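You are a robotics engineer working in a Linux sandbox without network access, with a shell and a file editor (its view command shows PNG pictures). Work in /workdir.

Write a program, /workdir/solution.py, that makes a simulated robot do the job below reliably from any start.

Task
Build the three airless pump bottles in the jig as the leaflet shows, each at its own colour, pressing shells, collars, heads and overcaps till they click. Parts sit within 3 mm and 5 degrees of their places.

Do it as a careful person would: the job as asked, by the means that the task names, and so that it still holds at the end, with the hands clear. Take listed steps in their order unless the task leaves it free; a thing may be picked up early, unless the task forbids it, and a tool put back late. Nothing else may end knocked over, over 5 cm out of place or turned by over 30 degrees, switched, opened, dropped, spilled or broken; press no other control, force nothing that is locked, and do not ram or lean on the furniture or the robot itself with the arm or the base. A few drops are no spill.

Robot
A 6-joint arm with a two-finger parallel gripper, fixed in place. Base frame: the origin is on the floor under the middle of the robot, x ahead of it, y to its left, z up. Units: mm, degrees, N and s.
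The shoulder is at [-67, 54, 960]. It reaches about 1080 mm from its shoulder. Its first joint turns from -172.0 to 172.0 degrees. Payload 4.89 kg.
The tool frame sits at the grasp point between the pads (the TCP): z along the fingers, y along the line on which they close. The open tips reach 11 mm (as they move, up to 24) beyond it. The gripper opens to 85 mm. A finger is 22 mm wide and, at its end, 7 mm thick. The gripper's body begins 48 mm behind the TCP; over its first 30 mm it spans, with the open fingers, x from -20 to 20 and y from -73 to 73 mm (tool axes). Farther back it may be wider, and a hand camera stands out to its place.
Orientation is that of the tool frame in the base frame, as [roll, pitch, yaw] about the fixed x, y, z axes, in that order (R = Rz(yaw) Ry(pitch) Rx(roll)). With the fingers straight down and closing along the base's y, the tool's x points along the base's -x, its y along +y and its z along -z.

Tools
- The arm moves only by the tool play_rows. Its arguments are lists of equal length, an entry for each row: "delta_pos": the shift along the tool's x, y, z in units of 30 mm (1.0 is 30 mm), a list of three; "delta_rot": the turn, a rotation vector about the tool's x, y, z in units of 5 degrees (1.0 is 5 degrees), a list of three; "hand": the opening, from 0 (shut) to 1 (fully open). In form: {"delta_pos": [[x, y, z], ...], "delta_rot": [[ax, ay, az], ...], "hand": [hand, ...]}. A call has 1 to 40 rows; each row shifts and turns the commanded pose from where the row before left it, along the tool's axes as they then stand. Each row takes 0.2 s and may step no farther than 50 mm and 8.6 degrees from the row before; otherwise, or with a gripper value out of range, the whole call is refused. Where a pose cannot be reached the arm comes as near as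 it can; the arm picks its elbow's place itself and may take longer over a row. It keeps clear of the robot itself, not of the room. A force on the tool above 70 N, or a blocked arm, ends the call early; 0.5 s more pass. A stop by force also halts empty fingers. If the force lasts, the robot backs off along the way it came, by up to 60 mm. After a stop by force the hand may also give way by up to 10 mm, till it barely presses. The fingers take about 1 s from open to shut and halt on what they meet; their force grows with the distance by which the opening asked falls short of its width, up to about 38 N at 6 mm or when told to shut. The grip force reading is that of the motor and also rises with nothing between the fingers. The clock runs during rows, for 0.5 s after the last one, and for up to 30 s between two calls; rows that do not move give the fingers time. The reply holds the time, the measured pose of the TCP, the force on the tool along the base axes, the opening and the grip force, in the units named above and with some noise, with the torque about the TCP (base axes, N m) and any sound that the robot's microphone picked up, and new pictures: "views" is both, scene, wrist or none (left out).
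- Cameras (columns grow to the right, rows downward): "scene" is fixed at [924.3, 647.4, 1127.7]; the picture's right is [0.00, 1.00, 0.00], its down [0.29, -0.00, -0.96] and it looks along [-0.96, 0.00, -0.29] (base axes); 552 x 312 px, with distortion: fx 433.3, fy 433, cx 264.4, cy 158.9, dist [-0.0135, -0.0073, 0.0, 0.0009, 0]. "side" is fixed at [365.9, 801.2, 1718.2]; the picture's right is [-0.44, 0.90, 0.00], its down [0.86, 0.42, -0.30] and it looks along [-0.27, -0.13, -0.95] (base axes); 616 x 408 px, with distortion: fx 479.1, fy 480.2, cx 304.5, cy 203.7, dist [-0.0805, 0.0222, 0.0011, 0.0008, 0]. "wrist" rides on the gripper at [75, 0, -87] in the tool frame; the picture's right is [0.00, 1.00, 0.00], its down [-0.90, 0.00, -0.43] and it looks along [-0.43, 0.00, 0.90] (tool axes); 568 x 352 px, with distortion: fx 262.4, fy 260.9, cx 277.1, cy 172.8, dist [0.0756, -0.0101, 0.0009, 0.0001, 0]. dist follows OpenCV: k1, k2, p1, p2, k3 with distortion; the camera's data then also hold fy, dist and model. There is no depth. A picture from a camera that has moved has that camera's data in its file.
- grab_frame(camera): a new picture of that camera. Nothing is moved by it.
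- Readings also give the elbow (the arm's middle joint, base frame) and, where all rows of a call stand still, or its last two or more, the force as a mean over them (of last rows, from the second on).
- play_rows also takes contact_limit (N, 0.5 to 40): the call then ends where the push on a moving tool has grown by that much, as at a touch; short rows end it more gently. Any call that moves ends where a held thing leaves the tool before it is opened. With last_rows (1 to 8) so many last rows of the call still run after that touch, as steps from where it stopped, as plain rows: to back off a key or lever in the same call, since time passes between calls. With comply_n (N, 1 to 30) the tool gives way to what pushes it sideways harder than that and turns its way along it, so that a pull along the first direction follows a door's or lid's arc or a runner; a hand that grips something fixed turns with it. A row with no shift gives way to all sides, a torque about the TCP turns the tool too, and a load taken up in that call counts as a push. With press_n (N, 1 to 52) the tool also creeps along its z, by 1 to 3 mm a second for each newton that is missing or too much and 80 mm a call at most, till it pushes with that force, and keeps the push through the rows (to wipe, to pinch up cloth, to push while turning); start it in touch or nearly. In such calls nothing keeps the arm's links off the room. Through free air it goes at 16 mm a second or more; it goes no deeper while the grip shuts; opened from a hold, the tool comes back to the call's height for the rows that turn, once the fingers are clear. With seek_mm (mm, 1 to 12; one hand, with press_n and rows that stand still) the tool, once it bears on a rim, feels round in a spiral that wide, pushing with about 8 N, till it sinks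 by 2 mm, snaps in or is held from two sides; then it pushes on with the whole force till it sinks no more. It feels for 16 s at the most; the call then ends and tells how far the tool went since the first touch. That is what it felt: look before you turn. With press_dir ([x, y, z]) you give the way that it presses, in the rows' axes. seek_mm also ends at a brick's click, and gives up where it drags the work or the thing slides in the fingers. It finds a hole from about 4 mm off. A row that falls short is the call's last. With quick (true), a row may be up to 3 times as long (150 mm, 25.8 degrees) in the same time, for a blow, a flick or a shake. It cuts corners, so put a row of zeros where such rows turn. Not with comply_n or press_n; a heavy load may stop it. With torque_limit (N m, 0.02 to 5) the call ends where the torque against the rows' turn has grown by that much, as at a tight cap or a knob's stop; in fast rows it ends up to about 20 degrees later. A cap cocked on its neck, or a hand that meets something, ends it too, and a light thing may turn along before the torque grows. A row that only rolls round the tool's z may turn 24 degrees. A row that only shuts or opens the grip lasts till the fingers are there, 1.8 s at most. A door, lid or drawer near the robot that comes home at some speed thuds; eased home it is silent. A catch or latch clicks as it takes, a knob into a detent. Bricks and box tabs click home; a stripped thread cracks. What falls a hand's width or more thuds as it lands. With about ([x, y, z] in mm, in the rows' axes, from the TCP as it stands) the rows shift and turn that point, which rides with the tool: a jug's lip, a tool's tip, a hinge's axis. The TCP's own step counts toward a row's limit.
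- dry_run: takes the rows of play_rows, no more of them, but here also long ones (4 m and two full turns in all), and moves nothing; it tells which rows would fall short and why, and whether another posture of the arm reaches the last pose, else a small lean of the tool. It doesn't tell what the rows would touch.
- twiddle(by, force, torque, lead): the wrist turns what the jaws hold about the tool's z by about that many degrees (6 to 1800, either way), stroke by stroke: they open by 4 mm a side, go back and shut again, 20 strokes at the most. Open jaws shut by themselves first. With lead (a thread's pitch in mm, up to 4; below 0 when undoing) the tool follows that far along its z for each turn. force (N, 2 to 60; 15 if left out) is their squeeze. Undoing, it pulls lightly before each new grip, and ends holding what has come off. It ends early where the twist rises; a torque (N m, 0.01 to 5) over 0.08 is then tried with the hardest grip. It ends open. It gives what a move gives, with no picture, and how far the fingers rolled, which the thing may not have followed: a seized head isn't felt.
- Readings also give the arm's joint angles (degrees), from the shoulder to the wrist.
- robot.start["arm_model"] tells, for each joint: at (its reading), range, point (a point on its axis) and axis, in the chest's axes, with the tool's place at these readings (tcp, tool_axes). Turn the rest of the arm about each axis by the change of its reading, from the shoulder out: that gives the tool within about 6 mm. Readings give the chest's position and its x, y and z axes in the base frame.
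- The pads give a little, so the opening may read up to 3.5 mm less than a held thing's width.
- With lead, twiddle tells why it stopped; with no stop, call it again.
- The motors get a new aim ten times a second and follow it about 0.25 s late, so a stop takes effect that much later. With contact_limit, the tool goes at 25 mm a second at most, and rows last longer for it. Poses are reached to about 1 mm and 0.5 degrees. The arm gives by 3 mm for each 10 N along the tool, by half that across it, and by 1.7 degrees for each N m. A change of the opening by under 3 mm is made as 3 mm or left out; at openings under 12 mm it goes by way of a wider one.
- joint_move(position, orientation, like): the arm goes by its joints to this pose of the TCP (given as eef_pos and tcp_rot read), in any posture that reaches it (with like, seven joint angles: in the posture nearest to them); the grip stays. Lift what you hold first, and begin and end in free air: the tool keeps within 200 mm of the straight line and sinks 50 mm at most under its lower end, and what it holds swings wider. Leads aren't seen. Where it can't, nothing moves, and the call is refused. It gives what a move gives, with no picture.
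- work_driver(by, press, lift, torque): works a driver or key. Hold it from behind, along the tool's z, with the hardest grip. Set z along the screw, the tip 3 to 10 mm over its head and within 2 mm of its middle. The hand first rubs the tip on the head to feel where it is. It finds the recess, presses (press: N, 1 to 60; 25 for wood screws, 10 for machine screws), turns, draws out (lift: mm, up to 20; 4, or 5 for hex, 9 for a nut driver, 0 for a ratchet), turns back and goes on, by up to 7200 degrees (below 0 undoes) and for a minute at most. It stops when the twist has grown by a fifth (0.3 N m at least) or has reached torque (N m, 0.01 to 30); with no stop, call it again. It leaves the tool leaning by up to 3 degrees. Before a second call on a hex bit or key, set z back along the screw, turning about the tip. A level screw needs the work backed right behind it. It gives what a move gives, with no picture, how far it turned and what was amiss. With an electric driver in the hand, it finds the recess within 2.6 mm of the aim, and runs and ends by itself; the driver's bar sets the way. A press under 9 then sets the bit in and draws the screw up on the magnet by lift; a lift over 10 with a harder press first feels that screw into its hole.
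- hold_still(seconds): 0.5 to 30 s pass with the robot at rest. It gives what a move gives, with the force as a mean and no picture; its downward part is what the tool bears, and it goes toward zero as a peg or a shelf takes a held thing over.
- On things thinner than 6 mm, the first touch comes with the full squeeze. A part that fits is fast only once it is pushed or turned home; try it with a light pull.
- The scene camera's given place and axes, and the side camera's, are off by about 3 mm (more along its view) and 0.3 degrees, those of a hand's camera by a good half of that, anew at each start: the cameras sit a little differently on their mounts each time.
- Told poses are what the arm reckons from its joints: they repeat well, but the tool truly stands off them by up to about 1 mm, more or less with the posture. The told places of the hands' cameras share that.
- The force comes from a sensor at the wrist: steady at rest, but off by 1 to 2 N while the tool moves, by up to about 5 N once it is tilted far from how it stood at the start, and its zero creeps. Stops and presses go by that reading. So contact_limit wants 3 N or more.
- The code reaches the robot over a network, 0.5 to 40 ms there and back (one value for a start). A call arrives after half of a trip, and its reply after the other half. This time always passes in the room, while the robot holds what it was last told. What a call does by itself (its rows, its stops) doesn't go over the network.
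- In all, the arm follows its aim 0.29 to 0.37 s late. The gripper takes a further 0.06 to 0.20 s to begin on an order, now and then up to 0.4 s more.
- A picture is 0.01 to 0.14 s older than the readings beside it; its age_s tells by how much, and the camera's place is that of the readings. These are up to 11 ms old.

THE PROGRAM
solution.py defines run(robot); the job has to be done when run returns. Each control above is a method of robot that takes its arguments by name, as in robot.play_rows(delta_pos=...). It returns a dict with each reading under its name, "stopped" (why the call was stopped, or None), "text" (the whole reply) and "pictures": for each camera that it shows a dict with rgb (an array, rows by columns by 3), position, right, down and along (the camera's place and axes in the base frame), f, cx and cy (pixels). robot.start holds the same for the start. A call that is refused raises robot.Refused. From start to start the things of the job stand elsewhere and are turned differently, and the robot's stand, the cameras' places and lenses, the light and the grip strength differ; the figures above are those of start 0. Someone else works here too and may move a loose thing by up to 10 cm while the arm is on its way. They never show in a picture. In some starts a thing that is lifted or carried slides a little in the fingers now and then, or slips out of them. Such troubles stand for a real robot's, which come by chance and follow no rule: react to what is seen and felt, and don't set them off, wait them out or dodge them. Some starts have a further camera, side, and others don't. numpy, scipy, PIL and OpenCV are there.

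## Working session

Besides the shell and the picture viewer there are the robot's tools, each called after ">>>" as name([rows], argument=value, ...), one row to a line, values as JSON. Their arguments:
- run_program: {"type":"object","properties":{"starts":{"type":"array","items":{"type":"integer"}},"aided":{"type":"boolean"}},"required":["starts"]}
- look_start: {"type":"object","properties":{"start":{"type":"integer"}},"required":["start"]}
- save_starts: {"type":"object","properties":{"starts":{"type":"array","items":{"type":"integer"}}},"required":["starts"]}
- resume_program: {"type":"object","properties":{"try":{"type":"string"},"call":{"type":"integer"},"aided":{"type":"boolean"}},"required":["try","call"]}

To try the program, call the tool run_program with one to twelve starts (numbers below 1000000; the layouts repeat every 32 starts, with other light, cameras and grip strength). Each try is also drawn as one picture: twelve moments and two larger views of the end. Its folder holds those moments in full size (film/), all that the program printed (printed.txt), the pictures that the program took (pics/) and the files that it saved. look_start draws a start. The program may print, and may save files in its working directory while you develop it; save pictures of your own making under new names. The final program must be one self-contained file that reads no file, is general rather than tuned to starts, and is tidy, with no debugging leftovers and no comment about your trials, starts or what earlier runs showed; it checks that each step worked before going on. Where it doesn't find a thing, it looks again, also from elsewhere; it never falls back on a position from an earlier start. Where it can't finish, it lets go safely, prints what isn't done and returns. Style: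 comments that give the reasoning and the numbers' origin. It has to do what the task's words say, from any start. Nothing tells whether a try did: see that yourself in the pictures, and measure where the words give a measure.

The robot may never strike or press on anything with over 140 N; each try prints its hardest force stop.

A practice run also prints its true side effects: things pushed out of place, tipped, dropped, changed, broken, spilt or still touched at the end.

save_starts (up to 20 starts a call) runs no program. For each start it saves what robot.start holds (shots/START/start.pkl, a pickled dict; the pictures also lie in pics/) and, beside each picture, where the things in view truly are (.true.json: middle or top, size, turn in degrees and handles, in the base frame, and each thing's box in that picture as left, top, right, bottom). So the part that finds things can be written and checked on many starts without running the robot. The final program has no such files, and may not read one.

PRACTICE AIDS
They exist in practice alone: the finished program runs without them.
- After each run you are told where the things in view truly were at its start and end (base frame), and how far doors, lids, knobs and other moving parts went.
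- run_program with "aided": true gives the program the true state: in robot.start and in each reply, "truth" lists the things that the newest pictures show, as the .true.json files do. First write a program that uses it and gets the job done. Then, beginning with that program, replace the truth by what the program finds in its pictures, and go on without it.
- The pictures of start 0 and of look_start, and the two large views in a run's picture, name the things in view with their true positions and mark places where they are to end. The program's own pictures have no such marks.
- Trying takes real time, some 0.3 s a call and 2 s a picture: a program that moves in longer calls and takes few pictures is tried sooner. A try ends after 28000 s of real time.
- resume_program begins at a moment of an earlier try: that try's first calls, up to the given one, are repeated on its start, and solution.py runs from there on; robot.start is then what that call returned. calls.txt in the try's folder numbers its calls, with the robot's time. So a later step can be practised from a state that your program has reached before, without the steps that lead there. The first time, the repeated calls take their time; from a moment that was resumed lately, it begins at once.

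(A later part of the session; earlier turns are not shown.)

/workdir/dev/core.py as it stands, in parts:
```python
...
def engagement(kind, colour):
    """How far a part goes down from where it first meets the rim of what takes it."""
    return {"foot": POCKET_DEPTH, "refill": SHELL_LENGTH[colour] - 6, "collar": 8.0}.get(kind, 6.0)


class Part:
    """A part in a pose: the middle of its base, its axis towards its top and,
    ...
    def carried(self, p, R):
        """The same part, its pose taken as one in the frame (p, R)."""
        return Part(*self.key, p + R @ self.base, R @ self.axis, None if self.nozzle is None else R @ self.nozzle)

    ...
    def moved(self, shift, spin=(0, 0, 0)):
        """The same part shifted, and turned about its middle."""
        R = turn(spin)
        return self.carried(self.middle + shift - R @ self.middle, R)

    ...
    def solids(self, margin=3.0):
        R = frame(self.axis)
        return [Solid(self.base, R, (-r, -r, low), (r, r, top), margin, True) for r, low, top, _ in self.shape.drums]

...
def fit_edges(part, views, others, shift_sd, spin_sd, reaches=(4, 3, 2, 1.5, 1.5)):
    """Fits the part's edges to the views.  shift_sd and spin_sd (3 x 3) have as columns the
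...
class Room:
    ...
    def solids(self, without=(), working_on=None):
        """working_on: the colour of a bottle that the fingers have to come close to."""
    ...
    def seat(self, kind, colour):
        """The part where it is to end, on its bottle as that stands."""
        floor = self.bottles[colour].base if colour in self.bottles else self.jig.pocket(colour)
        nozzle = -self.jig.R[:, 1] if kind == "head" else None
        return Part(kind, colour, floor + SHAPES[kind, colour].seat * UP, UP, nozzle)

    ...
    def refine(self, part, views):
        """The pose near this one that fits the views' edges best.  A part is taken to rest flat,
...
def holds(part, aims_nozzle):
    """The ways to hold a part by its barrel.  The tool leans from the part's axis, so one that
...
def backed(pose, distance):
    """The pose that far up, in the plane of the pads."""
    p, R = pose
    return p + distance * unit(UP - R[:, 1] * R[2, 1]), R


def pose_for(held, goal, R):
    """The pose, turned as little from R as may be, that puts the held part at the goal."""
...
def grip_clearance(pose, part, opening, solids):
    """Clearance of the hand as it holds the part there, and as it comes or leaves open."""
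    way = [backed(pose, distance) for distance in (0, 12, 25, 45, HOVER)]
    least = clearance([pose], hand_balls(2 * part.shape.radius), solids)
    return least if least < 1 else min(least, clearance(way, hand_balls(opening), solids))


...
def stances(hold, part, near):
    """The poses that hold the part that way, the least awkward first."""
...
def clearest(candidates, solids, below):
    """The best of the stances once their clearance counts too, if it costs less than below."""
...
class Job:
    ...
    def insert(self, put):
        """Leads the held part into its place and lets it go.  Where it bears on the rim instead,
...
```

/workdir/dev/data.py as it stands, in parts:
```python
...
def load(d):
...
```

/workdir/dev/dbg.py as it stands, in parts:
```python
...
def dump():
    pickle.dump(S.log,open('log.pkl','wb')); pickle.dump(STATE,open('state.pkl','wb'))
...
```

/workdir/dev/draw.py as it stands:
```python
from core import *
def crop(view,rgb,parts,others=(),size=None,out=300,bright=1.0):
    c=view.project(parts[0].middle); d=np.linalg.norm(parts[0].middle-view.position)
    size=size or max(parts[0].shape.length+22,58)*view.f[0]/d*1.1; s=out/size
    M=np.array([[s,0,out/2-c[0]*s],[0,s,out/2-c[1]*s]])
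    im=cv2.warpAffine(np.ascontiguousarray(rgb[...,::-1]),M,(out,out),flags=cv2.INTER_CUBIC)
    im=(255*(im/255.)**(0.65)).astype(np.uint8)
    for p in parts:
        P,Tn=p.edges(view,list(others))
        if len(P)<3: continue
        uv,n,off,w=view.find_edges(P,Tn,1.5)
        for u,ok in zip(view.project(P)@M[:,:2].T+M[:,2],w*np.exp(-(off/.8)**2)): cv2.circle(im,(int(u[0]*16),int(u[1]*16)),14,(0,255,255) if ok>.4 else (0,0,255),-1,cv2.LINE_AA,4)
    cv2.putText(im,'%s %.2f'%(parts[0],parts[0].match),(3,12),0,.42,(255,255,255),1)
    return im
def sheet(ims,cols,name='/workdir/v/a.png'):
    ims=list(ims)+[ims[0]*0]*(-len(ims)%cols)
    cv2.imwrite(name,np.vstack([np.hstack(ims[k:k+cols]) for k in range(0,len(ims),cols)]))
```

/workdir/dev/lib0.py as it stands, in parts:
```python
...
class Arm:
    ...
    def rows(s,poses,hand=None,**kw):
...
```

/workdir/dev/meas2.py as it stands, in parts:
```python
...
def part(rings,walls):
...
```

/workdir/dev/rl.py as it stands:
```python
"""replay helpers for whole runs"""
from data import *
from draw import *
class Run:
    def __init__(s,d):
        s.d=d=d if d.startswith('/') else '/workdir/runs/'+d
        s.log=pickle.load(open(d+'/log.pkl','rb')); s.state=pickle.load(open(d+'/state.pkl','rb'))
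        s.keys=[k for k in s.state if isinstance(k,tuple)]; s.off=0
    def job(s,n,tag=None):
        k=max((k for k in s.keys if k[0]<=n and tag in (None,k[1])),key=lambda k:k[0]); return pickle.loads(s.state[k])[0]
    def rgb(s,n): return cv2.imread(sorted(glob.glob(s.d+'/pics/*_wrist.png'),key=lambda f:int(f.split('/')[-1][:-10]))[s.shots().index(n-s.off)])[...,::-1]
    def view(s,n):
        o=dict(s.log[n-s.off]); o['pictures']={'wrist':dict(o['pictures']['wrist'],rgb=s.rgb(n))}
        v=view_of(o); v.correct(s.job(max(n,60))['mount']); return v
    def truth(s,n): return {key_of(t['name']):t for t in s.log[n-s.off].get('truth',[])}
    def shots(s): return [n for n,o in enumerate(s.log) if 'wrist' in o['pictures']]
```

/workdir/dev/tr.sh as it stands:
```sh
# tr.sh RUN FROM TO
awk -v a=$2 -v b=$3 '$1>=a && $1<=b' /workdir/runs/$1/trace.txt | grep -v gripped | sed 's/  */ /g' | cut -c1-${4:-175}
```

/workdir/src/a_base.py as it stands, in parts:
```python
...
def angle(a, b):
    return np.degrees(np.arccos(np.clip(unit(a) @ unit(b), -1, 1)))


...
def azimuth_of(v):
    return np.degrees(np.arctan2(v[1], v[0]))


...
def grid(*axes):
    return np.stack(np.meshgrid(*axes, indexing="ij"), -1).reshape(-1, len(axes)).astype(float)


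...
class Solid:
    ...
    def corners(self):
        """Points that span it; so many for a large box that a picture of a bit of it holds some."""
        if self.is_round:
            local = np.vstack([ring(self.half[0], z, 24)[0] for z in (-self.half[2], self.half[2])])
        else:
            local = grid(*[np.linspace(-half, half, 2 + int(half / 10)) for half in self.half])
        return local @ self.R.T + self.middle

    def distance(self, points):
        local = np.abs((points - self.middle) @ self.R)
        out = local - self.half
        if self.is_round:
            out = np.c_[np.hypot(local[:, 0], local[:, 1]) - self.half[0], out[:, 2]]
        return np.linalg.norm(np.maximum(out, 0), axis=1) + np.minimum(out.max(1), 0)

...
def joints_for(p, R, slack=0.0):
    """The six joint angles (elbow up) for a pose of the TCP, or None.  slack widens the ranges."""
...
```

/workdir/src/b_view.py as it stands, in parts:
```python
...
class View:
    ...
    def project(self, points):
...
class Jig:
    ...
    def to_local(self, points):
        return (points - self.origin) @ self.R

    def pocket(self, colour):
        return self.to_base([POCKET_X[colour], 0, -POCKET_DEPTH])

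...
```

View /workdir/v/a.png

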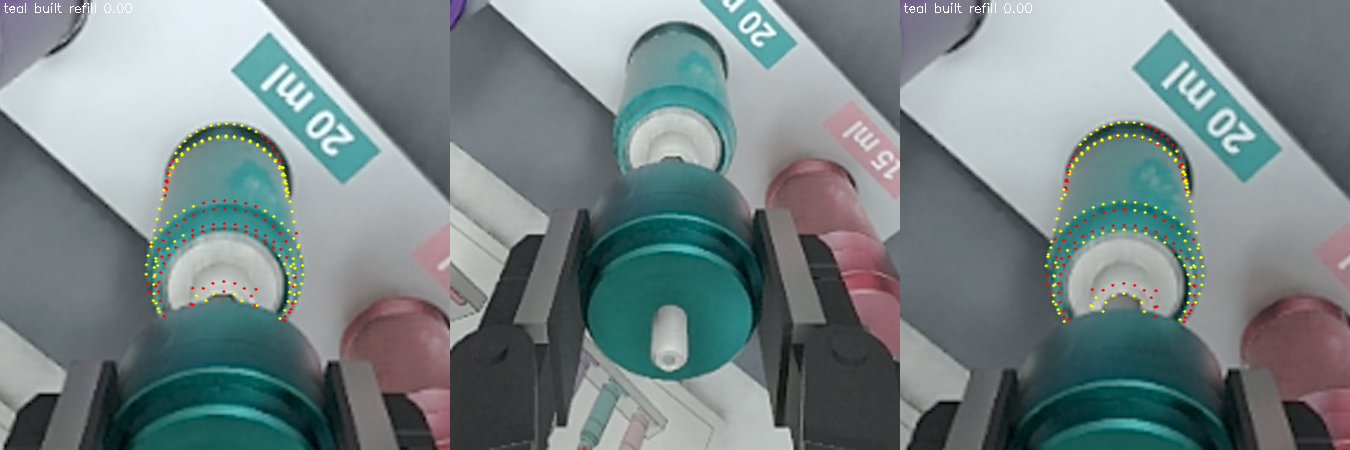

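```bash
cd /workdir/dev; cat > t_ins.py <<'E'
from rl import *
import sys,re,collections
np.set_printoptions(precision=1,suppress=True,linewidth=200)
tot=collections.Counter(); first=collections.Counter()
for d in sorted(sum([glob.glob('/workdir/runs/%s_*'%a) for a in sys.argv[1:]],[])):
    r=Run(d); L=[l for l in open(d+'/trace.txt')]; seq=[]; cur=None
    ev=[]
    for i,l in enumerate(L):
        n=int(l[:4])
        if 'held shift' in l: cur=n
        if ' push ' in l and cur is not None:
            j=r.job(cur,'held'); held=j['held']; room=j['room']
            pose=lambda o:(np.array(o['eef_pos']),Rotation.from_euler('xyz',o['tcp_rot'],degrees=True).as_matrix())
            k=len(re.findall(r'-?\d+\.\d:',l)); o=r.log[n]; z=r.log[n-k]
            p=held.carried(*pose(o)); seat=room.seat(*p.key); h=p.base[2]-seat.base[2]
            if np.hypot(*(p.base-seat.base)[:2])<10:
                F=np.array(o['ft_force'])-z['ft_force']; T=1000*(np.array(o['ft_torque'])-z['ft_torque'])
                T=T-np.cross(p.base-pose(o)[0],F)
                lever=np.array([-T[1],T[0]])/max(F[2],1)
                ev.append((p.key,n,h,h<engagement(*p.key)-2.7,lever,(held.carried(*pose(z)).base-room.jig.pocket(p.colour))[:2],F[2]))
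            cur=None
    for key,g in itertools.groupby(ev,key=lambda e:e[0]):
        g=list(g); tot[key[0]]+=1; first[key[0]]+=g[0][3]
        if not g[0][3] or g[0][2]>2.2 and key[0] not in('foot','refill'):
            print(d[-11:],key)
            for e in g: print('    ',e[1],'h %.1f'%e[2],'lever',e[4],'at',e[5],'F %.0f'%e[6])
print(tot,first)
E
python3 t_ins.py 016 018
```

```text
016_start31 ('collar', 'purple')
     592 h 7.3 lever [12.   0.4] at [-1.6 -2.6] F 15
     607 h 6.3 lever [-5.4  9.6] at [-0.9 -3.2] F 19
     665 h 6.7 lever [6.9 5.8] at [-2.7 -3.3] F 17
     680 h 5.9 lever [8.7 9.9] at [-2.8 -3.7] F 18
     738 h 6.0 lever [-5.1 13.7] at [-1.9 -3.2] F 17
     795 h 7.5 lever [6.9 1.7] at [-2.5 -3.8] F 16
     806 h 7.6 lever [9.8 1. ] at [-2.6 -3.2] F 16
     820 h 7.6 lever [ 3.6 -2.5] at [-4.  -3.6] F 17
     831 h 7.6 lever [14.2  1.5] at [-1.8 -2.3] F 16
     843 h 7.5 lever [11. -2.] at [-4.2 -2.1] F 16
     857 h 7.4 lever [ 8.7 11.5] at [-2.6 -4.6] F 16
     917 h 6.6 lever [ 5.5 -0.1] at [-2.7 -1.9] F 15
     931 h 6.7 lever [-5.9 16.4] at [-0.9 -2.6] F 17
     947 h -0.7 lever [-6.2  0.3] at [ 1.9 -1.7] F 17
016_start52 ('collar', 'purple')
     523 h 7.4 lever [  1.  -15.7] at [-0.   3.5] F 18
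     536 h 6.3 lever [ 7.1 -1.2] at [-1.3  2.3] F 18
     547 h 6.2 lever [22.4  0.7] at [-1.9  3.5] F 16
     564 h -1.4 lever [-11.8   4.3] at [-1.5  2.7] F 16
016_start52 ('overcap', 'teal')
     894 h 6.4 lever [ -0.  -20.5] at [-2.4  3.4] F 18
016_start61 ('collar', 'pink')
     516 h 6.5 lever [-15.1  -2.5] at [0.  0.1] F 19
     531 h 0.2 lever [ 1.7 13.6] at [0.1 1.5] F 17
016_start61 ('head', 'purple')
     759 h 5.4 lever [ 3.  11.4] at [-0.3 -3.1] F 15
018_start65 ('collar', 'pink')
     492 h 6.7 lever [-7.7  2. ] at [-0.1 -0.9] F 15
     509 h -1.5 lever [3.1 4. ] at [0.2 1.3] F 21
018_start65 ('head', 'teal')
     679 h 2.4 lever [-10.    8.7] at [ 0.2 -0.5] F 17
018_start66 ('collar', 'pink')
     514 h 6.9 lever [-8.1 -9.9] at [0.8 0.5] F 17
     528 h 0.8 lever [-1.6 -3. ] at [0.2 0.7] F 16
018_start69 ('collar', 'pink')
     490 h 7.3 lever [-18.2  -2. ] at [ 1.5 -0.4] F 18
     503 h -0.8 lever [-4.4 -0.5] at [ 0.6 -0.2] F 19
018_start69 ('collar', 'teal')
     546 h 3.3 lever [-12.9   2.9] at [ 0.2 -1.9] F 21
018_start71 ('collar', 'teal')
     601 h 7.2 lever [10.2 -9.1] at [-1.5  0.8] F 19
     614 h 7.2 lever [ -4.6 -12.6] at [0.8 1.3] F 16
     624 h 8.0 lever [-12.2 -15.3] at [0.7 1.1] F 16
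     637 h 7.8 lever [  5.8 -18. ] at [-2.3  1.5] F 18
     650 h 7.1 lever [-7.5 19.3] at [-0.5 -0.4] F 17
     663 h 8.0 lever [  0.3 -11.9] at [-0.9  1.9] F 16
     721 h -0.0 lever [ 3.6 -8.5] at [-0.1  1.3] F 21
018_start72 ('collar', 'purple')
     638 h 3.7 lever [-1.5  5.8] at [ 0.9 -1.4] F 19
     688 h 0.6 lever [-5.4 -6.5] at [ 3.1 -0.7] F 20
018_start73 ('collar', 'pink')
     492 h 6.6 lever [-16.3 -10.3] at [0.6 0.2] F 20
     508 h -1.3 lever [ 2.9 10.2] at [ 0.4 -0.1] F 21
018_start73 ('collar', 'teal')
     547 h 2.9 lever [-3.6 -4.7] at [0.3 0.1] F 25
Counter({'foot': 48, 'shell': 48, 'refill': 46, 'collar': 46, 'head': 46, 'overcap': 46}) Counter({'foot': np.int64(48), 'shell': np.int64(48), 'refill': np.int64(46), 'head': np.int64(45), 'overcap': np.int64(45), 'collar': np.int64(38)})
```

```bash
cd /workdir/dev; cat > t_drift.py <<'E'
from rl import *
import sys,re,collections
np.set_printoptions(precision=1,suppress=True,linewidth=200)
D=[];S=[];rows=[];TN=[]
for d in sorted(sum([glob.glob('/workdir/runs/%s_*'%a) for a in sys.argv[1:]],[])):
    r=Run(d); L=[l for l in open(d+'/trace.txt')]; cur=None
    for i,l in enumerate(L):
        n=int(l[:4])
        if 'held shift' in l: cur=n
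        if ' push ' in l and cur is not None:
            j=r.job(cur,'held'); held=j['held']; cur=None
            pose=lambda o:(np.array(o['eef_pos']),Rotation.from_euler('xyz',o['tcp_rot'],degrees=True).as_matrix())
            rec=re.findall(r'(-?\d+\.\d):(-?\d+)',l); k=len(rec); z=r.log[n-k]
            b0=held.carried(*pose(z)).base
            if abs(int(rec[0][1]))<2:
                o=r.log[n-k+1]; D.append((held.carried(*pose(o)).base-b0)); TN.append(np.r_[np.array(o['ft_torque'])-z['ft_torque'],np.array(o['ft_force'])-z['ft_force']])
            if held.kind=='collar': rows.append(' '.join('%.1f:%s'%(float(a)-3,b) for a,b in rec))
D=np.array(D); print(len(D),'drift pct',np.percentile(np.hypot(D[:,0],D[:,1]),[25,50,75,90,99]),np.round(np.std(TN,axis=0),3).tolist())
print('\n'.join(rows[-36:]))
E
python3 t_drift.py 016 018
```

```text
324 drift pct [0.1 0.2 0.4 1.  1.3] [0.049, 0.051, 0.019, 0.37, 0.351, 0.378]
8.2:0 4.1:0 1.2:3 0.9:9 0.6:12 0.4:16
8.7:1 7.4:6 7.1:11 6.5:15
8.6:1 7.9:7 7.2:10 6.5:14 -1.3:7 -1.2:11 -1.3:15 -1.5:21
7.7:0 7.2:6 6.9:11 -0.1:5 -0.3:10 -0.4:15
9.2:-1 5.0:-0 1.2:1 0.8:7 0.7:13 0.6:17
8.7:0 7.2:5 7.0:10 6.8:17
7.9:0 4.0:0 1.2:3 1.1:10 0.9:16
9.0:1 5.2:0 1.0:1 0.7:9 0.5:14 0.4:18
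9.4:0 7.4:4 2.3:-0 1.2:8 1.0:13 0.9:16
9.2:0 7.2:4 1.7:0 0.7:7 0.5:12 -0.5:16 -0.6:20
8.6:0 7.2:5 1.3:0 1.0:7 0.8:11 -0.4:13 -0.5:18
8.7:-0 4.6:0 0.9:1 0.7:7 0.5:13 0.4:16
8.8:-0 7.7:5 7.5:11 7.4:15 7.2:18
8.5:-0 5.2:-0 1.0:0 0.7:7 0.4:11 -0.8:15 -0.9:19
8.6:-0 7.4:6 7.2:10 6.3:14 3.7:15 3.2:21
8.8:0 5.4:0 1.4:0 0.9:8 0.8:14 0.7:17
8.6:0 4.0:-0 1.1:1 0.8:8 0.5:11 0.3:16
14.4:-0 10.6:-1 6.3:-0 5.3:6
8.8:-0 5.6:-1 1.3:2 1.0:10 0.7:13 0.4:19
8.3:0 4.4:0 1.4:2 1.1:10 0.0:13 -0.1:19
8.5:1 8.3:8 7.8:10 1.7:6 1.1:13 0.8:17
8.2:0 7.7:8 7.7:11 7.4:15 7.1:19
8.3:0 7.9:6 7.6:12 7.3:16
9.1:0 8.4:6 8.2:12 8.1:16
8.1:1 8.0:8 8.0:12 7.8:18
8.2:1 7.9:7 7.4:11 7.2:17
8.2:0 7.9:7 7.8:12 7.9:16
8.6:-0 8.1:6 1.6:2 1.4:7 1.3:12 0.3:15 0.1:21
8.8:0 7.8:6 7.6:11 6.9:14 -0.5:5 -0.6:10 -0.7:15 -0.8:19
8.4:-0 4.7:-1 1.4:2 1.2:9 1.0:13 0.7:18
8.8:0 8.2:6 7.9:9 5.4:10 4.0:14 3.7:19
8.8:0 5.5:1 1.7:1 1.2:9 1.1:13 -0.1:15 -0.2:20
8.6:0 7.3:5 7.1:10 6.7:14 6.0:20
8.3:0 5.2:0 0.8:-0 0.3:7 -0.2:11 -1.2:15 -1.3:21
9.2:-0 7.3:4 7.0:10 6.3:13 4.7:14 3.1:20 3.0:25
8.9:1 4.6:0 0.5:0 0.3:6 0.1:12 -0.1:15
```

```bash
cd /workdir/dev; cat > t_e.py <<'E'
from rl import *
np.set_printoptions(precision=1,suppress=True,linewidth=200)
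ims=[]
for run,n,key in (('018_start73',552,('collar','teal')),('018_start72',643,('collar','purple')),('018_start70',695,('collar','teal')),('018_start65',637,('head','pink')),('018_start65',755,('head','pink')),('018_start65',811,('head','pink')),('018_start73',734,('head','purple')),('018_start72',268,None)):
    r=Run(run); v=r.view(n); j=r.job(n); room=j['room']; T=r.truth(n)
    if key: 
        p=room.refine(room.loose[key],[v]); print(run,n,key,room.loose[key].middle,p.middle,'%.2f'%p.match,T.get(key))
        ims.append(crop(v,r.rgb(n),[p],room.solids([key])[1:],out=320))
    else:
        p=j['held'].carried(*v.hand[:2]); print(T['shell','purple'],p.middle)
        ims.append(crop(v,r.rgb(n),[p],size=350,out=320))
sheet(ims,4)
E
python3 t_e.py; bash tr.sh 018_start73 640 662;  bash tr.sh 018_start70 672 680
```

```text
018_start73 552 ('collar', 'teal') [554.9 502.1 849.7] [555.9 503.7 850.4] 0.33 {'name': 'teal pump collar', 'centre': [557.0, 506.0, 855.0], 'size': [36.0, 36.0, 38.0], 'yaw': 124.0, 'tilt': 14, 'foot_top_z': [831.0, 879.0]}
018_start72 643 ('collar', 'purple') [854.3 -84.  872.1] [855.8 -83.7 872.7] 0.40 {'name': 'purple pump collar', 'centre': [857.0, -86.0, 875.0], 'size': [36.0, 36.0, 38.0], 'yaw': -103.0, 'tilt': 13, 'foot_top_z': [851.0, 898.0]}
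018_start70 695 ('collar', 'teal') [555.7 701.8 860.5] [554.6 702.3 860.3] 0.32 {'name': 'teal pump collar', 'centre': [556.0, 702.0, 852.0], 'size': [36.0, 36.0, 38.0], 'yaw': -100.0, 'tilt': 0, 'foot_top_z': [833.0, 871.0]}
018_start65 637 ('head', 'pink') [ 657.2 -407.   861.7] [ 656.6 -407.6  861.9] 0.34 {'name': 'pink pump head', 'centre': [656.0, -408.0, 860.0], 'size': [24.0, 24.0, 16.0], 'yaw': -147.0, 'tilt': 0, 'foot_top_z': [852.0, 868.0]}
018_start65 755 ('head', 'pink') [ 656.8 -407.7  860.4] [ 656.6 -407.6  860.6] 0.62 {'name': 'pink pump head', 'centre': [656.0, -408.0, 860.0], 'size': [24.0, 24.0, 16.0], 'yaw': -147.0, 'tilt': 0, 'foot_top_z': [852.0, 868.0]}
018_start65 811 ('head', 'pink') [ 657.  -407.8  860.6] [ 657.  -407.8  860.9] 0.52 {'name': 'pink pump head', 'centre': [656.0, -409.0, 860.0], 'size': [24.0, 24.0, 16.0], 'yaw': -147.0, 'tilt': 0, 'foot_top_z': [852.0, 868.0]}
018_start73 734 ('head', 'purple') [710.1 340.2 755.3] [710.  338.5 762.5] 0.72 None
{'name': 'purple outer shell', 'centre': [854.0, -83.0, 864.0], 'size': [36.0, 36.0, 84.0], 'yaw': -121.0, 'tilt': 0, 'foot_top_z': [822.0, 906.0]} [854.1 -82.4 862.2]
 644 980.5 survey 18 [('teal collar', 0.37)]
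 644 980.5 == advance collar ['teal']
 646 989.5 confirm teal collar m 0.41 moved [ 0.3 0.7 -0.2] tilt 3 stray 0 err [ 0.4 -0.8 1. ] dtilt -9.8 
 646 989.5 press teal collar
 656 998.9 ! heard: snap 
 657 999.8 push 11.5:0 7.8:0 6.1:6 6.1:12 5.0:14* 4.8:20 [-1.4 -1.5]
 659 1001.9 == advance head ['pink', 'teal', 'purple']
 661 1009.2 confirm pink head m 0.50 moved [-0.2 -0.3 0.1] tilt 0 stray 0 err [-0.2 -0.4 -0.5] dtilt 0.0 dnoz -1.7 noz 40.3
 661 1009.2 grip lean 0 cost 0.4/0.0 open 40 [ 0. 0. 26.1]
 679 1334.5 held shift [-0.3 -0.4 0.7] turn 5.4 m 0.75 err [ 0.4 0.6 -0.3] dtilt 1.4
 679 1334.5 bottle shift [1. 0.4 0. ] off pocket [ 0.6 -0.1 0. ] m 0.62
```

View /workdir/v/a.png

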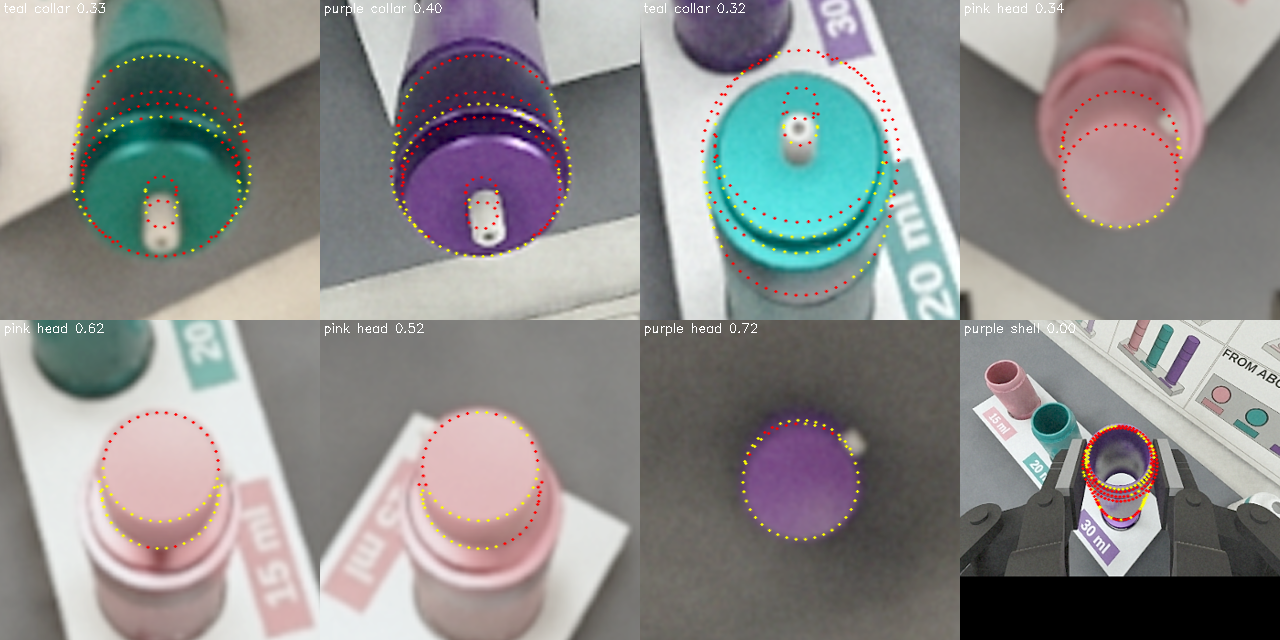

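```bash
cd /workdir/dev; cat > t_e.py <<'E'
from rl import *
np.set_printoptions(precision=1,suppress=True,linewidth=200)
ims=[]
r=Run('018_start72'); n=268; v=r.view(n); j=r.job(n,'held'); room=j['room']; p=j['held'].carried(*v.hand[:2]); R=v.hand[1]
fit = fit_edges(p, [v], [], R * [1.2, 1, 0.6], R * [0.3, 0.7, 0.3], (3, 2, 1.5, 1.5))
starts = [p.moved(R @ [x, 0, z], R[:, 1] * spin) for x, z, spin in grid([-4, 0, 4], [0, 4, 9], [-10, 0, 10])]
fits=[fit_edges(start, [v], [], R * [3, 1, 3], R * [0.3, 6, 0.3]) for start in starts]
slid=max(fits,key=lambda f:f.support)
print(fit.match,fit.support,slid.match,slid.support)
for f in (fit,slid): ims.append(crop(v,r.rgb(n),[f],size=150,out=450))
im=r.rgb(n)[...,::-1]; im=(255*(im/255.)**0.6).astype(np.uint8); c=v.project(p.middle).astype(int); ims.append(cv2.resize(im[c[1]-75:c[1]+75,c[0]-75:c[0]+75],(450,450),interpolation=cv2.INTER_CUBIC))
sheet(ims,3)
r=Run('018_start70')
for k in r.keys:
    if 660<k[0]<=695:
        j=pickle.loads(r.state[k])[0]; q=j['room'].loose.get(('collar','teal')); print(k, q and (q.base,q.axis), j['held'] and (j['held'].base,j['held'].axis))
for n in (679,686,690,691,692,693): print(n,r.log[n]['eef_pos'],r.log[n]['tcp_rot'],r.log[n]['ft_force'],r.log[n]['width'])
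print(r.truth(679)['collar','teal'])
E
python3 t_e.py
```

```text
0.41396648226002447 18.303724806358886 0.5487310704197684 44.587331576892055
(665, 'advance') (array([342. , 739.9, 766.3]), array([-0.4, -0.9, -0. ])) None
(667, 'confirm') (array([342. , 739.9, 766.3]), array([-0.4, -0.9, -0. ])) None
(669, 'confirm') (array([341.2, 740.9, 766.1]), array([-0.4, -0.9, -0. ])) None
(679, 'held') None (array([-14.3,  -0. ,  22.6]), array([ 0.9,  0. , -0.4]))
(695, 'confirm') (array([555.2, 702. , 845.5]), array([ 0., -0.,  1.])) None
(695, 'recover') (array([555.2, 702. , 845.5]), array([ 0., -0.,  1.])) None
679 [541.4, 705.2, 902.8] [-179.7, -65.0, -15.4] [1.4, 1.5, -0.4] 36.0
686 [540.8, 705.6, 859.4] [-179.3, -68.6, -15.8] [2.1, 1.5, -0.8] 36.0
690 [539.4, 706.0, 854.2] [-177.9, -69.5, -17.2] [1.7, 1.5, 19.0] 36.0
691 [540.6, 705.4, 867.6] [-179.4, -68.6, -15.7] [1.2, 1.4, -1.3] 36.0
692 [541.5, 705.5, 867.7] [-179.4, -68.6, -15.8] [4.5, 2.3, -2.5] 51.6
693 [541.3, 705.8, 886.7] [-179.4, -68.5, -15.7] [4.2, 3.8, -3.2] 51.6
{'name': 'teal pump collar', 'centre': [556.0, 701.0, 899.0], 'size': [36.0, 36.0, 38.0], 'yaw': -97.0, 'tilt': 4, 'foot_top_z': [878.0, 919.0]}
```

View /workdir/v/a.png

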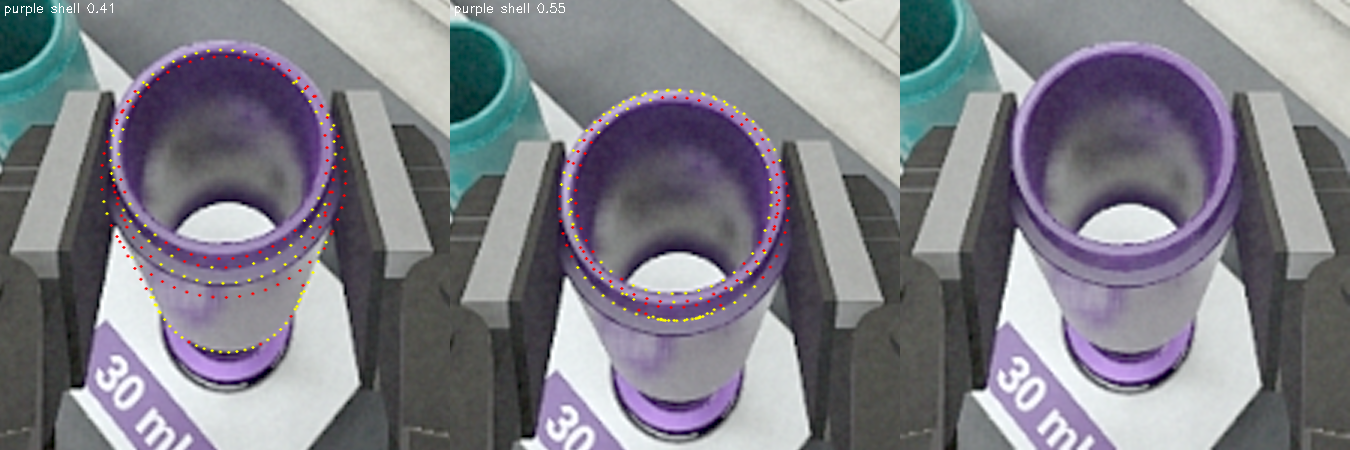

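```bash
cd /workdir/dev; python3 - <<'E'
from rl import *
r=Run('018_start70')
for n in range(684,693):
    o=r.log[n]; print(n,o['eef_pos'],o['ft_force'],o['joint angles'],o['stopped'],[l for l in o['text'].split('\n') if not any(l.startswith(k) for k in ('time','eef','tcp','ft_','width','grasp','joint','elbow','chest'))])
E
sed -n '686,693p' ../runs/018_start70/calls.txt | cut -c1-260
```

```text
684 [540.9, 705.3, 865.7] [1.8, 1.9, -0.1] [61.4, 66.6, 0.0, 58.5, 155.9, 154.8, -123.1] None []
685 [540.7, 705.7, 862.6] [1.9, 1.8, -0.6] [61.4, 67.0, 0.0, 58.3, 156.1, 154.9, -123.1] None []
686 [540.8, 705.6, 859.4] [2.1, 1.5, -0.8] [61.4, 67.3, 0.0, 58.3, 156.3, 154.9, -123.1] None []
687 [540.6, 705.7, 855.1] [1.1, 1.5, 1.5] [61.5, 67.7, 0.0, 58.1, 156.6, 155.0, -123.1] None []
688 [540.3, 705.6, 854.8] [1.1, 1.6, 9.6] [61.5, 68.0, 0.0, 57.9, 157.0, 155.3, -123.2] None []
689 [539.8, 705.9, 854.5] [1.6, 1.5, 13.3] [61.6, 68.1, 0.0, 57.8, 157.3, 155.5, -123.2] None []
690 [539.4, 706.0, 854.2] [1.7, 1.5, 19.0] [61.6, 68.3, 0.0, 57.7, 157.6, 155.7, -123.3] None []
691 [540.6, 705.4, 867.6] [1.2, 1.4, -1.3] [61.5, 66.5, 0.0, 58.5, 155.7, 154.8, -123.1] None []
692 [541.5, 705.5, 867.7] [4.5, 2.3, -2.5] [61.4, 66.6, 0.0, 58.3, 155.6, 154.8, -123.0] None ['mean force: [3.04, 2.62, -1.44]']
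686 1340.8 s play_rows
687 1341.6 s play_rows
688 1342.5 s play_rows
689 1343.3 s play_rows
690 1344.1 s play_rows
691 1345.1 s play_rows
692 1346.5 s play_rows
693 1347.5 s play_rows
```

```bash
cd /workdir/dev; cat > t_unl.py <<'E'
from rl import *
import sys,re
np.set_printoptions(precision=1,suppress=True,linewidth=200)
X=[]
for d in sorted(sum([glob.glob('/workdir/runs/%s_*'%a) for a in sys.argv[1:]],[])):
    r=Run(d)
    for l in open(d+'/trace.txt'):
        if ' push ' in l:
            n=int(l[:4]); a,b=r.log[n],r.log[n+1]; k=len(re.findall(r'-?\d+\.\d:',l))
            tilt=angle(Rotation.from_euler('xyz',a['tcp_rot'],degrees=True).as_matrix()[:,2],-UP)
            if n>60 and k: X.append((b['eef_pos'][2]-a['eef_pos'][2],a['ft_force'][2],b['ft_force'][2],tilt,n,int(d[-2:]),a['joint angles'][5]))
X=np.array(X); print(np.percentile(X[:,0],[1,10,50,90,99])); print(X[np.argsort(-X[:,0])[:14]])
E
python3 t_unl.py 016 018; python3 - <<'E'
import sys; sys.path.insert(0,'/workdir/dev')
from rl import *
r=Run('018_start70')
for k in ((679,'held'),(695,'confirm')): print(pickle.loads(r.state[k])[1][0], r.log[k[0]]['eef_pos'])
for n in range(679,696): print(n,r.log[n]['eef_pos'],r.log[n]['tcp_rot'],r.log[n]['time'])
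E
```

```text
[-0.3  0.2  0.7  1.3  2.1]
[[ 13.4  19.   -1.3  69.5 690.   70.  155.7]
 [  3.4  25.3   4.8  16.  301.   70.   89.3]
 [  2.2  17.7   0.    0.3 567.   43.   90.1]
 [  2.2  16.   -2.1  65.8 184.   31.  155.8]
 [  2.2  17.3  -0.6   0.3 514.   31.   89.8]
 [  2.2  30.7  -0.4   0.6 630.   43.   90.1]
 [  2.1  16.5  -0.4   0.4 540.   43.   89.8]
 [  2.1  16.2   0.2   0.4 751.   36.   89.9]
 [  2.1  27.2  -0.6   0.3 586.   43.   89.8]
 [  2.1  19.5  -0.2   0.1 494.   67.   90. ]
 [  2.1  27.5  -1.1   0.2 530.   31.   90.1]
 [  2.1  24.2  -0.5   0.8 489.   31.   89.8]
 [  2.   18.5  -0.3   0.3 533.   67.   90. ]
 [  2.   25.2   0.1  15.9 265.   57.   85.1]]
[540.6 705.4 902.7] [541.4, 705.2, 902.8]
[540.2 706.2 919.2] [544.1, 705.5, 931.9]
679 [541.4, 705.2, 902.8] [-179.7, -65.0, -15.4] 1334.5
680 [541.0, 705.3, 878.1] [-179.4, -68.6, -15.7] 1336.0
681 [540.9, 705.4, 867.7] [-179.3, -68.6, -15.8] 1336.8
682 [540.9, 705.3, 865.7] [-179.4, -68.6, -15.7] 1337.6
683 [540.9, 705.3, 865.8] [-179.3, -68.6, -15.7] 1338.4
684 [540.9, 705.3, 865.7] [-179.4, -68.6, -15.7] 1339.2
685 [540.7, 705.7, 862.6] [-179.4, -68.6, -15.7] 1340.0
686 [540.8, 705.6, 859.4] [-179.3, -68.6, -15.8] 1340.8
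687 [540.6, 705.7, 855.1] [-179.3, -68.7, -15.8] 1341.6
688 [540.3, 705.6, 854.8] [-178.8, -69.0, -16.3] 1342.5
689 [539.8, 705.9, 854.5] [-178.5, -69.2, -16.7] 1343.3
690 [539.4, 706.0, 854.2] [-177.9, -69.5, -17.2] 1344.1
691 [540.6, 705.4, 867.6] [-179.4, -68.6, -15.7] 1345.1
692 [541.5, 705.5, 867.7] [-179.4, -68.6, -15.8] 1346.5
693 [541.3, 705.8, 886.7] [-179.4, -68.5, -15.7] 1347.5
694 [543.8, 705.2, 931.5] [-179.3, -68.5, -15.8] 1348.5
695 [544.1, 705.5, 931.9] [-179.6, -68.6, -15.7] 1349.3
```

```bash
cd /workdir/dev; cat par.sh; cat > t_held.py <<'E'
from rl import *
import sys
out=[]
D=sorted(glob.glob('/workdir/runs/01[568]_*'))
for d in D[int(sys.argv[1])::2]:
    r=Run(d)
    for n,tag in r.keys:
        if tag!='held': continue
        j=pickle.loads(r.state[n,tag])[0]; v=r.view(n); h=j['held']; h=Part(*h.key,h.base,h.axis); p=h.carried(*v.hand[:2]); R=v.hand[1]; t=r.truth(n).get(p.key)
        if not t: continue
        fit = fit_edges(p, [v], [], R * [1.2, 1, 0.6], R * [0.3, 0.7, 0.3], (3, 2, 1.5, 1.5))
        starts = [p.moved(R @ [x, 0, z], R[:, 1] * spin) for x, z, spin in grid([-4, 0, 4], [0, 4, 9], [-10, 0, 10])]
        fits=[fit]+[fit_edges(start, [v], [], R * [3, 1, 3], R * [0.3, 6, 0.3]) for start in starts]
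        out.append((d[-11:],n,p.key,np.degrees(np.arctan2(h.axis[0],-h.axis[2])),np.array([[f.match,f.support,np.linalg.norm(f.middle-p.middle),angle(f.axis,p.axis),np.linalg.norm(f.at(f.shape.length/2)-t['centre']),angle(f.axis,UP)-t['tilt'],np.linalg.norm(np.cross(v.position-f.base,f.axis))/f.shape.radius] for f in fits])))
pickle.dump(out,open('held%s.pkl'%sys.argv[1],'wb'))
E
time (OMP_NUM_THREADS=1 python3 t_held.py 0 & OMP_NUM_THREADS=1 python3 t_held.py 1; wait)
cat > t_held2.py <<'E'
import pickle,numpy as np
np.set_printoptions(precision=2,suppress=True,linewidth=200)
O=pickle.load(open('held0.pkl','rb'))+pickle.load(open('held1.pkl','rb')); print(len(O))
for d,n,k,lean,F in O:
    s=1+F[1:,1].argmax()
    if F[0,4]>2.6 or abs(F[0,5])>2.5 or F[s,0]>F[0,0]+.11: print(d,n,k,'%.0f'%lean,F[0,[0,4,5]],F[s])
E
python3 t_held2.py
```

```text
export OMP_NUM_THREADS=1 OPENBLAS_NUM_THREADS=1; cd /workdir/dev
python3 $1 0 2 > /tmp/a.txt 2>&1 &  python3 $1 1 2 > /tmp/b.txt 2>&1; wait; cat /tmp/a.txt /tmp/b.txt
345
016_start31 611 ('collar', 'purple') -7 [ 0.53  0.89 -3.38] [ 0.58 68.95  0.51  2.23  0.94 -2.41  4.59]
016_start31 669 ('collar', 'purple') -8 [ 0.56  0.64 -3.05] [ 0.57 65.22  0.43  1.02  0.9  -2.7   4.75]
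016_start31 684 ('collar', 'purple') -7 [ 0.37  2.49 -7.2 ] [ 0.57 66.02  0.37  4.99  1.66 -2.59  4.34]
016_start31 742 ('collar', 'purple') -8 [ 0.44  1.11 -4.08] [ 0.59 69.78  0.57  3.36  1.38 -2.24  4.53]
016_start52 540 ('collar', 'purple') 15 [ 0.58  2.07 -3.33] [ 0.66 88.18  0.49  3.2   2.38 -0.69  2.26]
016_start52 551 ('collar', 'purple') 15 [ 0.58  2.72 -3.41] [ 0.66 89.48  0.9   2.98  2.87 -0.93  2.26]
018_start65 496 ('collar', 'pink') 0 [ 0.45  1.48 -3.  ] [ 0.54 57.46  0.83  5.94  1.44  1.85  4.79]
018_start65 668 ('head', 'teal') 0 [0.23 3.36 0.22] [ 0.6  25.76  3.08  0.36  0.45  0.35  6.39]
018_start67 263 ('shell', 'teal') -0 [0.51 0.37 0.17] [ 0.63 96.4   0.73  0.55  0.23  0.69  4.37]
018_start70 679 ('collar', 'teal') 65 [ 0.39  0.95 -3.03] [  0.75 110.73   0.91   5.35   0.77   1.4    3.92]
018_start72 268 ('shell', 'purple') 55 [0.41 0.88 1.1 ] [ 0.55 44.59 12.65 10.87 12.69 11.12  1.02]
018_start72 342 ('shell', 'purple') 65 [0.51 1.24 0.26] [ 0.64 94.46  1.46  0.07  1.4   0.09  2.88]
018_start72 676 ('collar', 'purple') -0 [ 0.41  2.53 -6.48] [ 0.54 57.94  0.98  6.47  1.74 -0.36  4.69]
015_start59 215 ('foot', 'purple') 0 [  0.26   1.78 -11.61] [ 0.6  60.11  1.85 11.48  1.26 -0.55  3.07]
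016_start57 123 ('foot', 'purple') 8 [ 0.36  1.65 -5.51] [ 0.49 35.46  1.42  6.32  1.77  0.37  4.14]
016_start61 122 ('foot', 'purple') -8 [0.43 3.31 0.18] [ 0.62 62.62  3.23  1.04  1.91  1.15  4.86]
016_start61 217 ('shell', 'purple') 65 [ 0.22  3.6  -4.26] [ 0.46 38.94  2.47  5.35  1.01  0.23  4.08]
016_start61 564 ('collar', 'teal') 0 [0.19 3.82 0.31] [ 0.55 59.55  3.18  2.01  2.09  1.96  4.4 ]
018_start69 245 ('shell', 'purple') 90 [0.47 0.77 0.83] [  0.6  101.85   1.15   0.16   0.92  -0.05   5.79]
018_start69 273 ('shell', 'purple') 55 [0.3  0.73 0.32] [ 0.41 18.83  8.48  4.29  8.81  4.38  3.09]
018_start71 1046 ('overcap', 'pink') -45 [0.6  0.9  0.39] [ 0.74 87.26  0.75  0.82  1.19  0.83  7.04]
real	1m0.837s
user	1m33.287s
sys	0m1.711s
```

```bash
cd /workdir/dev; cat > t_held3.py <<'E'
import pickle,numpy as np
np.set_printoptions(precision=2,suppress=True,linewidth=200)
O=pickle.load(open('held0.pkl','rb'))+pickle.load(open('held1.pkl','rb'))
for a,b,thr in ((0,0,.11),(4,.012,.09),(4,.012,.07),(4,.012,.05),(4,.012,.03),(4,.012,-1),(2,.012,.07),(6,.015,.06)):
    E=[]
    for d,n,k,lean,F in O:
        s=1+(F[1:,1]-a*F[1:,2]).argmax(); s=s if F[s,0]-b*F[s,2]>F[0,0]+thr else 0
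        E.append((F[s,4],abs(F[s,5]),s>0))
    E=np.array(E); print(a,b,thr,'n slid',E[:,2].sum(),'pos',E[:,0].mean().round(3),np.sort(E[:,0])[-4:],'tilt',E[:,1].mean().round(3),np.sort(E[:,1])[-6:])
E
python3 t_held3.py
```

```text
0 0 0.11 n slid 16.0 pos 1.091 [ 2.58  2.72  8.81 12.69] tilt 0.519 [ 3.05  3.33  3.38  3.41  4.38 11.12]
4 0.012 0.09 n slid 14.0 pos 1.035 [2.42 2.51 2.58 2.72] tilt 0.478 [2.59 3.   3.05 3.33 3.38 3.41]
4 0.012 0.07 n slid 17.0 pos 1.038 [2.42 2.51 2.58 2.72] tilt 0.468 [2.24 2.28 2.59 3.05 3.38 3.41]
4 0.012 0.05 n slid 26.0 pos 1.051 [2.51 2.58 2.87 4.11] tilt 0.474 [2.21 2.24 2.28 2.41 2.59 3.05]
4 0.012 0.03 n slid 54.0 pos 1.084 [2.66 2.87 3.09 4.11] tilt 0.558 [2.39 2.41 2.47 2.55 2.59 3.05]
4 0.012 -1 n slid 345.0 pos 1.17 [2.87 2.97 3.09 4.11] tilt 0.819 [2.46 2.47 2.55 2.59 2.74 3.48]
2 0.012 0.07 n slid 17.0 pos 1.038 [2.42 2.51 2.58 2.72] tilt 0.468 [2.24 2.28 2.59 3.05 3.38 3.41]
6 0.015 0.06 n slid 18.0 pos 1.038 [2.42 2.51 2.58 2.87] tilt 0.461 [2.21 2.24 2.28 2.59 3.05 3.38]
```

```bash
cd /workdir/dev; cat > t_b.py <<'E'
from rl import *
import time
np.set_printoptions(precision=1,suppress=True,linewidth=200)
r=Run('018_start66'); j=r.job(399,'recover'); room=j['room']; held=j['held']; v=r.view(399)
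goal=room.seat(*held.key).moved(28*UP); pose=pose_for(held,goal,v.hand[1])
for s in room.solids(working_on='purple'):
    c=grip_clearance(pose,goal,43,[s])
    if c<1.5: print(c,s.middle,s.half)
print([joints_for(*backed(pose,d)) for d in (0,65)])
r=Run('018_start70'); j=r.job(466,'advance'); room=j['room']; part=room.loose['refill','pink']; near=np.delete(r.log[466]['joint angles'],2)
print(room.jig.to_local(part.base),[(room.jig.to_local(c.middle),c.half,c.margin) for c in room.clutter])
L=room.clutter[0]; print('dist leaflet',L.distance(np.array([part.at(z) for z in (0,30,56)])), 'yaw',azimuth_of(L.R[:,0])-room.jig.yaw, room.jig.to_local(L.corners()[[0]]))
for name,S in (('all',room.solids([part.key])),('no leaflet',[s for s in room.solids([part.key]) if s is not L])):
    ok=[(h.lean,round(h.part.base[2])) for h in holds(part,False) if clearest(stances(h,part,near),S,np.inf)]
    print(name,len(ok),sorted(set(l for l,_ in ok)))
for c in COLOURS:
    ok=[(h.lean,round(h.part.base[2])) for h in holds(part,False) if clearest(stances(h,part,near),room.solids([part.key,room.bottles[c].key]),np.inf)]
    print('no',c,len(ok),sorted(set(l for l,_ in ok)))
E
python3 t_b.py
```

```text
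[array([ 78.1,  48.3,  58.2, 106.4,  90.3, 167.9]), array([ 78.1,  46. ,  52.6,  98.5,  90.3, 167.9])]
[121.2  67.2 -19.8] [(array([ 14.7, 294.6,  73.6]), array([214.3,  70. , 155. ]), 2.0), (array([-486.,  288.,    8.]), array([108., 156.,  30.]), 2.0)]
dist leaflet [75.6 84.4 96.9] yaw -7.499999999999999 [[-215.5  187.4  -28. ]]
all 0 []
no leaflet 0 []
no pink 0 []
no teal 0 []
no purple 93 [-55, -45, -35, -25, 25, 35, 45, 55, 65]
```

View /workdir/runs/018_start70/film.png

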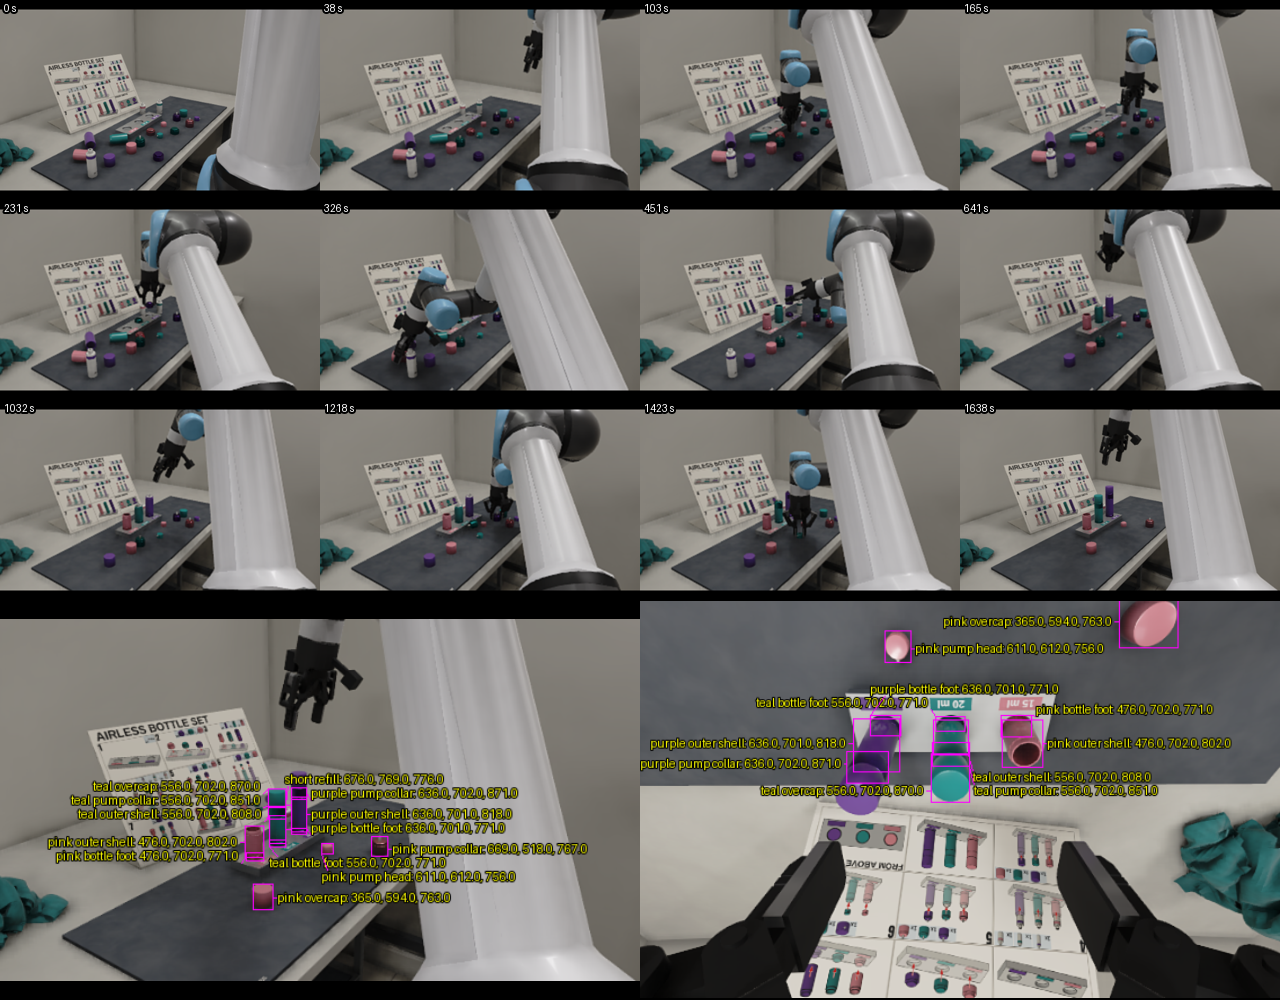

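```bash
cd /workdir/dev; cat t_plan.py; ls *.pkl | head -20; ls ../shots | tr '\n' ' '; python3 - <<'E'
import pickle
s=pickle.load(open('/workdir/runs/018_start70/log.pkl','rb'))[0]
m=s['arm_model']
print([j['range'] for j in (m['joints'] if isinstance(m,dict) and 'joints' in m else m)] if not isinstance(m,str) else m[:900])
E
```

```text
from data import *
import time
def desc(pl):
    h,a,b=pl; lean=np.degrees(np.arctan2(h.axis[0],-h.axis[2])); part=a.part
    return '%s%s L%.0f %.1f/%.1f%s'%(part.colour[:2],part.kind[:4],lean,a.cost,b.cost,'n' if a.opening<2*part.shape.radius+10 else '')
for d in DIRS[int(sys.argv[1])::int(sys.argv[2])]:
    room=pickle.load(open(d+'/room2.pkl','rb')); near=joints_for(room.jig.to_base([0,-100,150]),tool_down(room.jig.yaw-90)); out=[];T=[]
    rng=np.random.default_rng(0)
    for kind in STEPS:
        for c in COLOURS:
            part=room.loose[kind,c]; t=time.time()
            if kind=='head': part.nozzle=unit(np.cross(part.axis,heading(rng.uniform(0,360))))
            pl=plan_fitting(room,part,near)
            if pl is None:
                pl=plan_parking(room,part,near); out.append('PARK %s'%(pl and desc(pl)+str(pl.put.part.axis)))
            elif pl.pick.cost+pl.put.cost>1.5: out.append(desc(pl))
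            del room.loose[kind,c]
            plan_touch(room.seat(kind,c).top,0.,100 if kind=="refill" else 36,room.solids([],c),near)
            room.bottles[c]=Part('built '+kind,c,room.jig.pocket(c),UP); T.append(time.time()-t)
    print(d[-7:],'t %.1f max %.1f'%(np.mean(T),max(T)),'; '.join(out),flush=True)
held0.pkl
held1.pkl
0 1 10 11 12 13 14 15 16 17 18 19 2 20 21 22 23 24 25 26 27 28 29 3 30 31 32 33 34 4 43 5 6 7 8 9 Traceback (most recent call last):
  File "<stdin>", line 4, in <module>
TypeError: string indices must be integers, not 'str'
```

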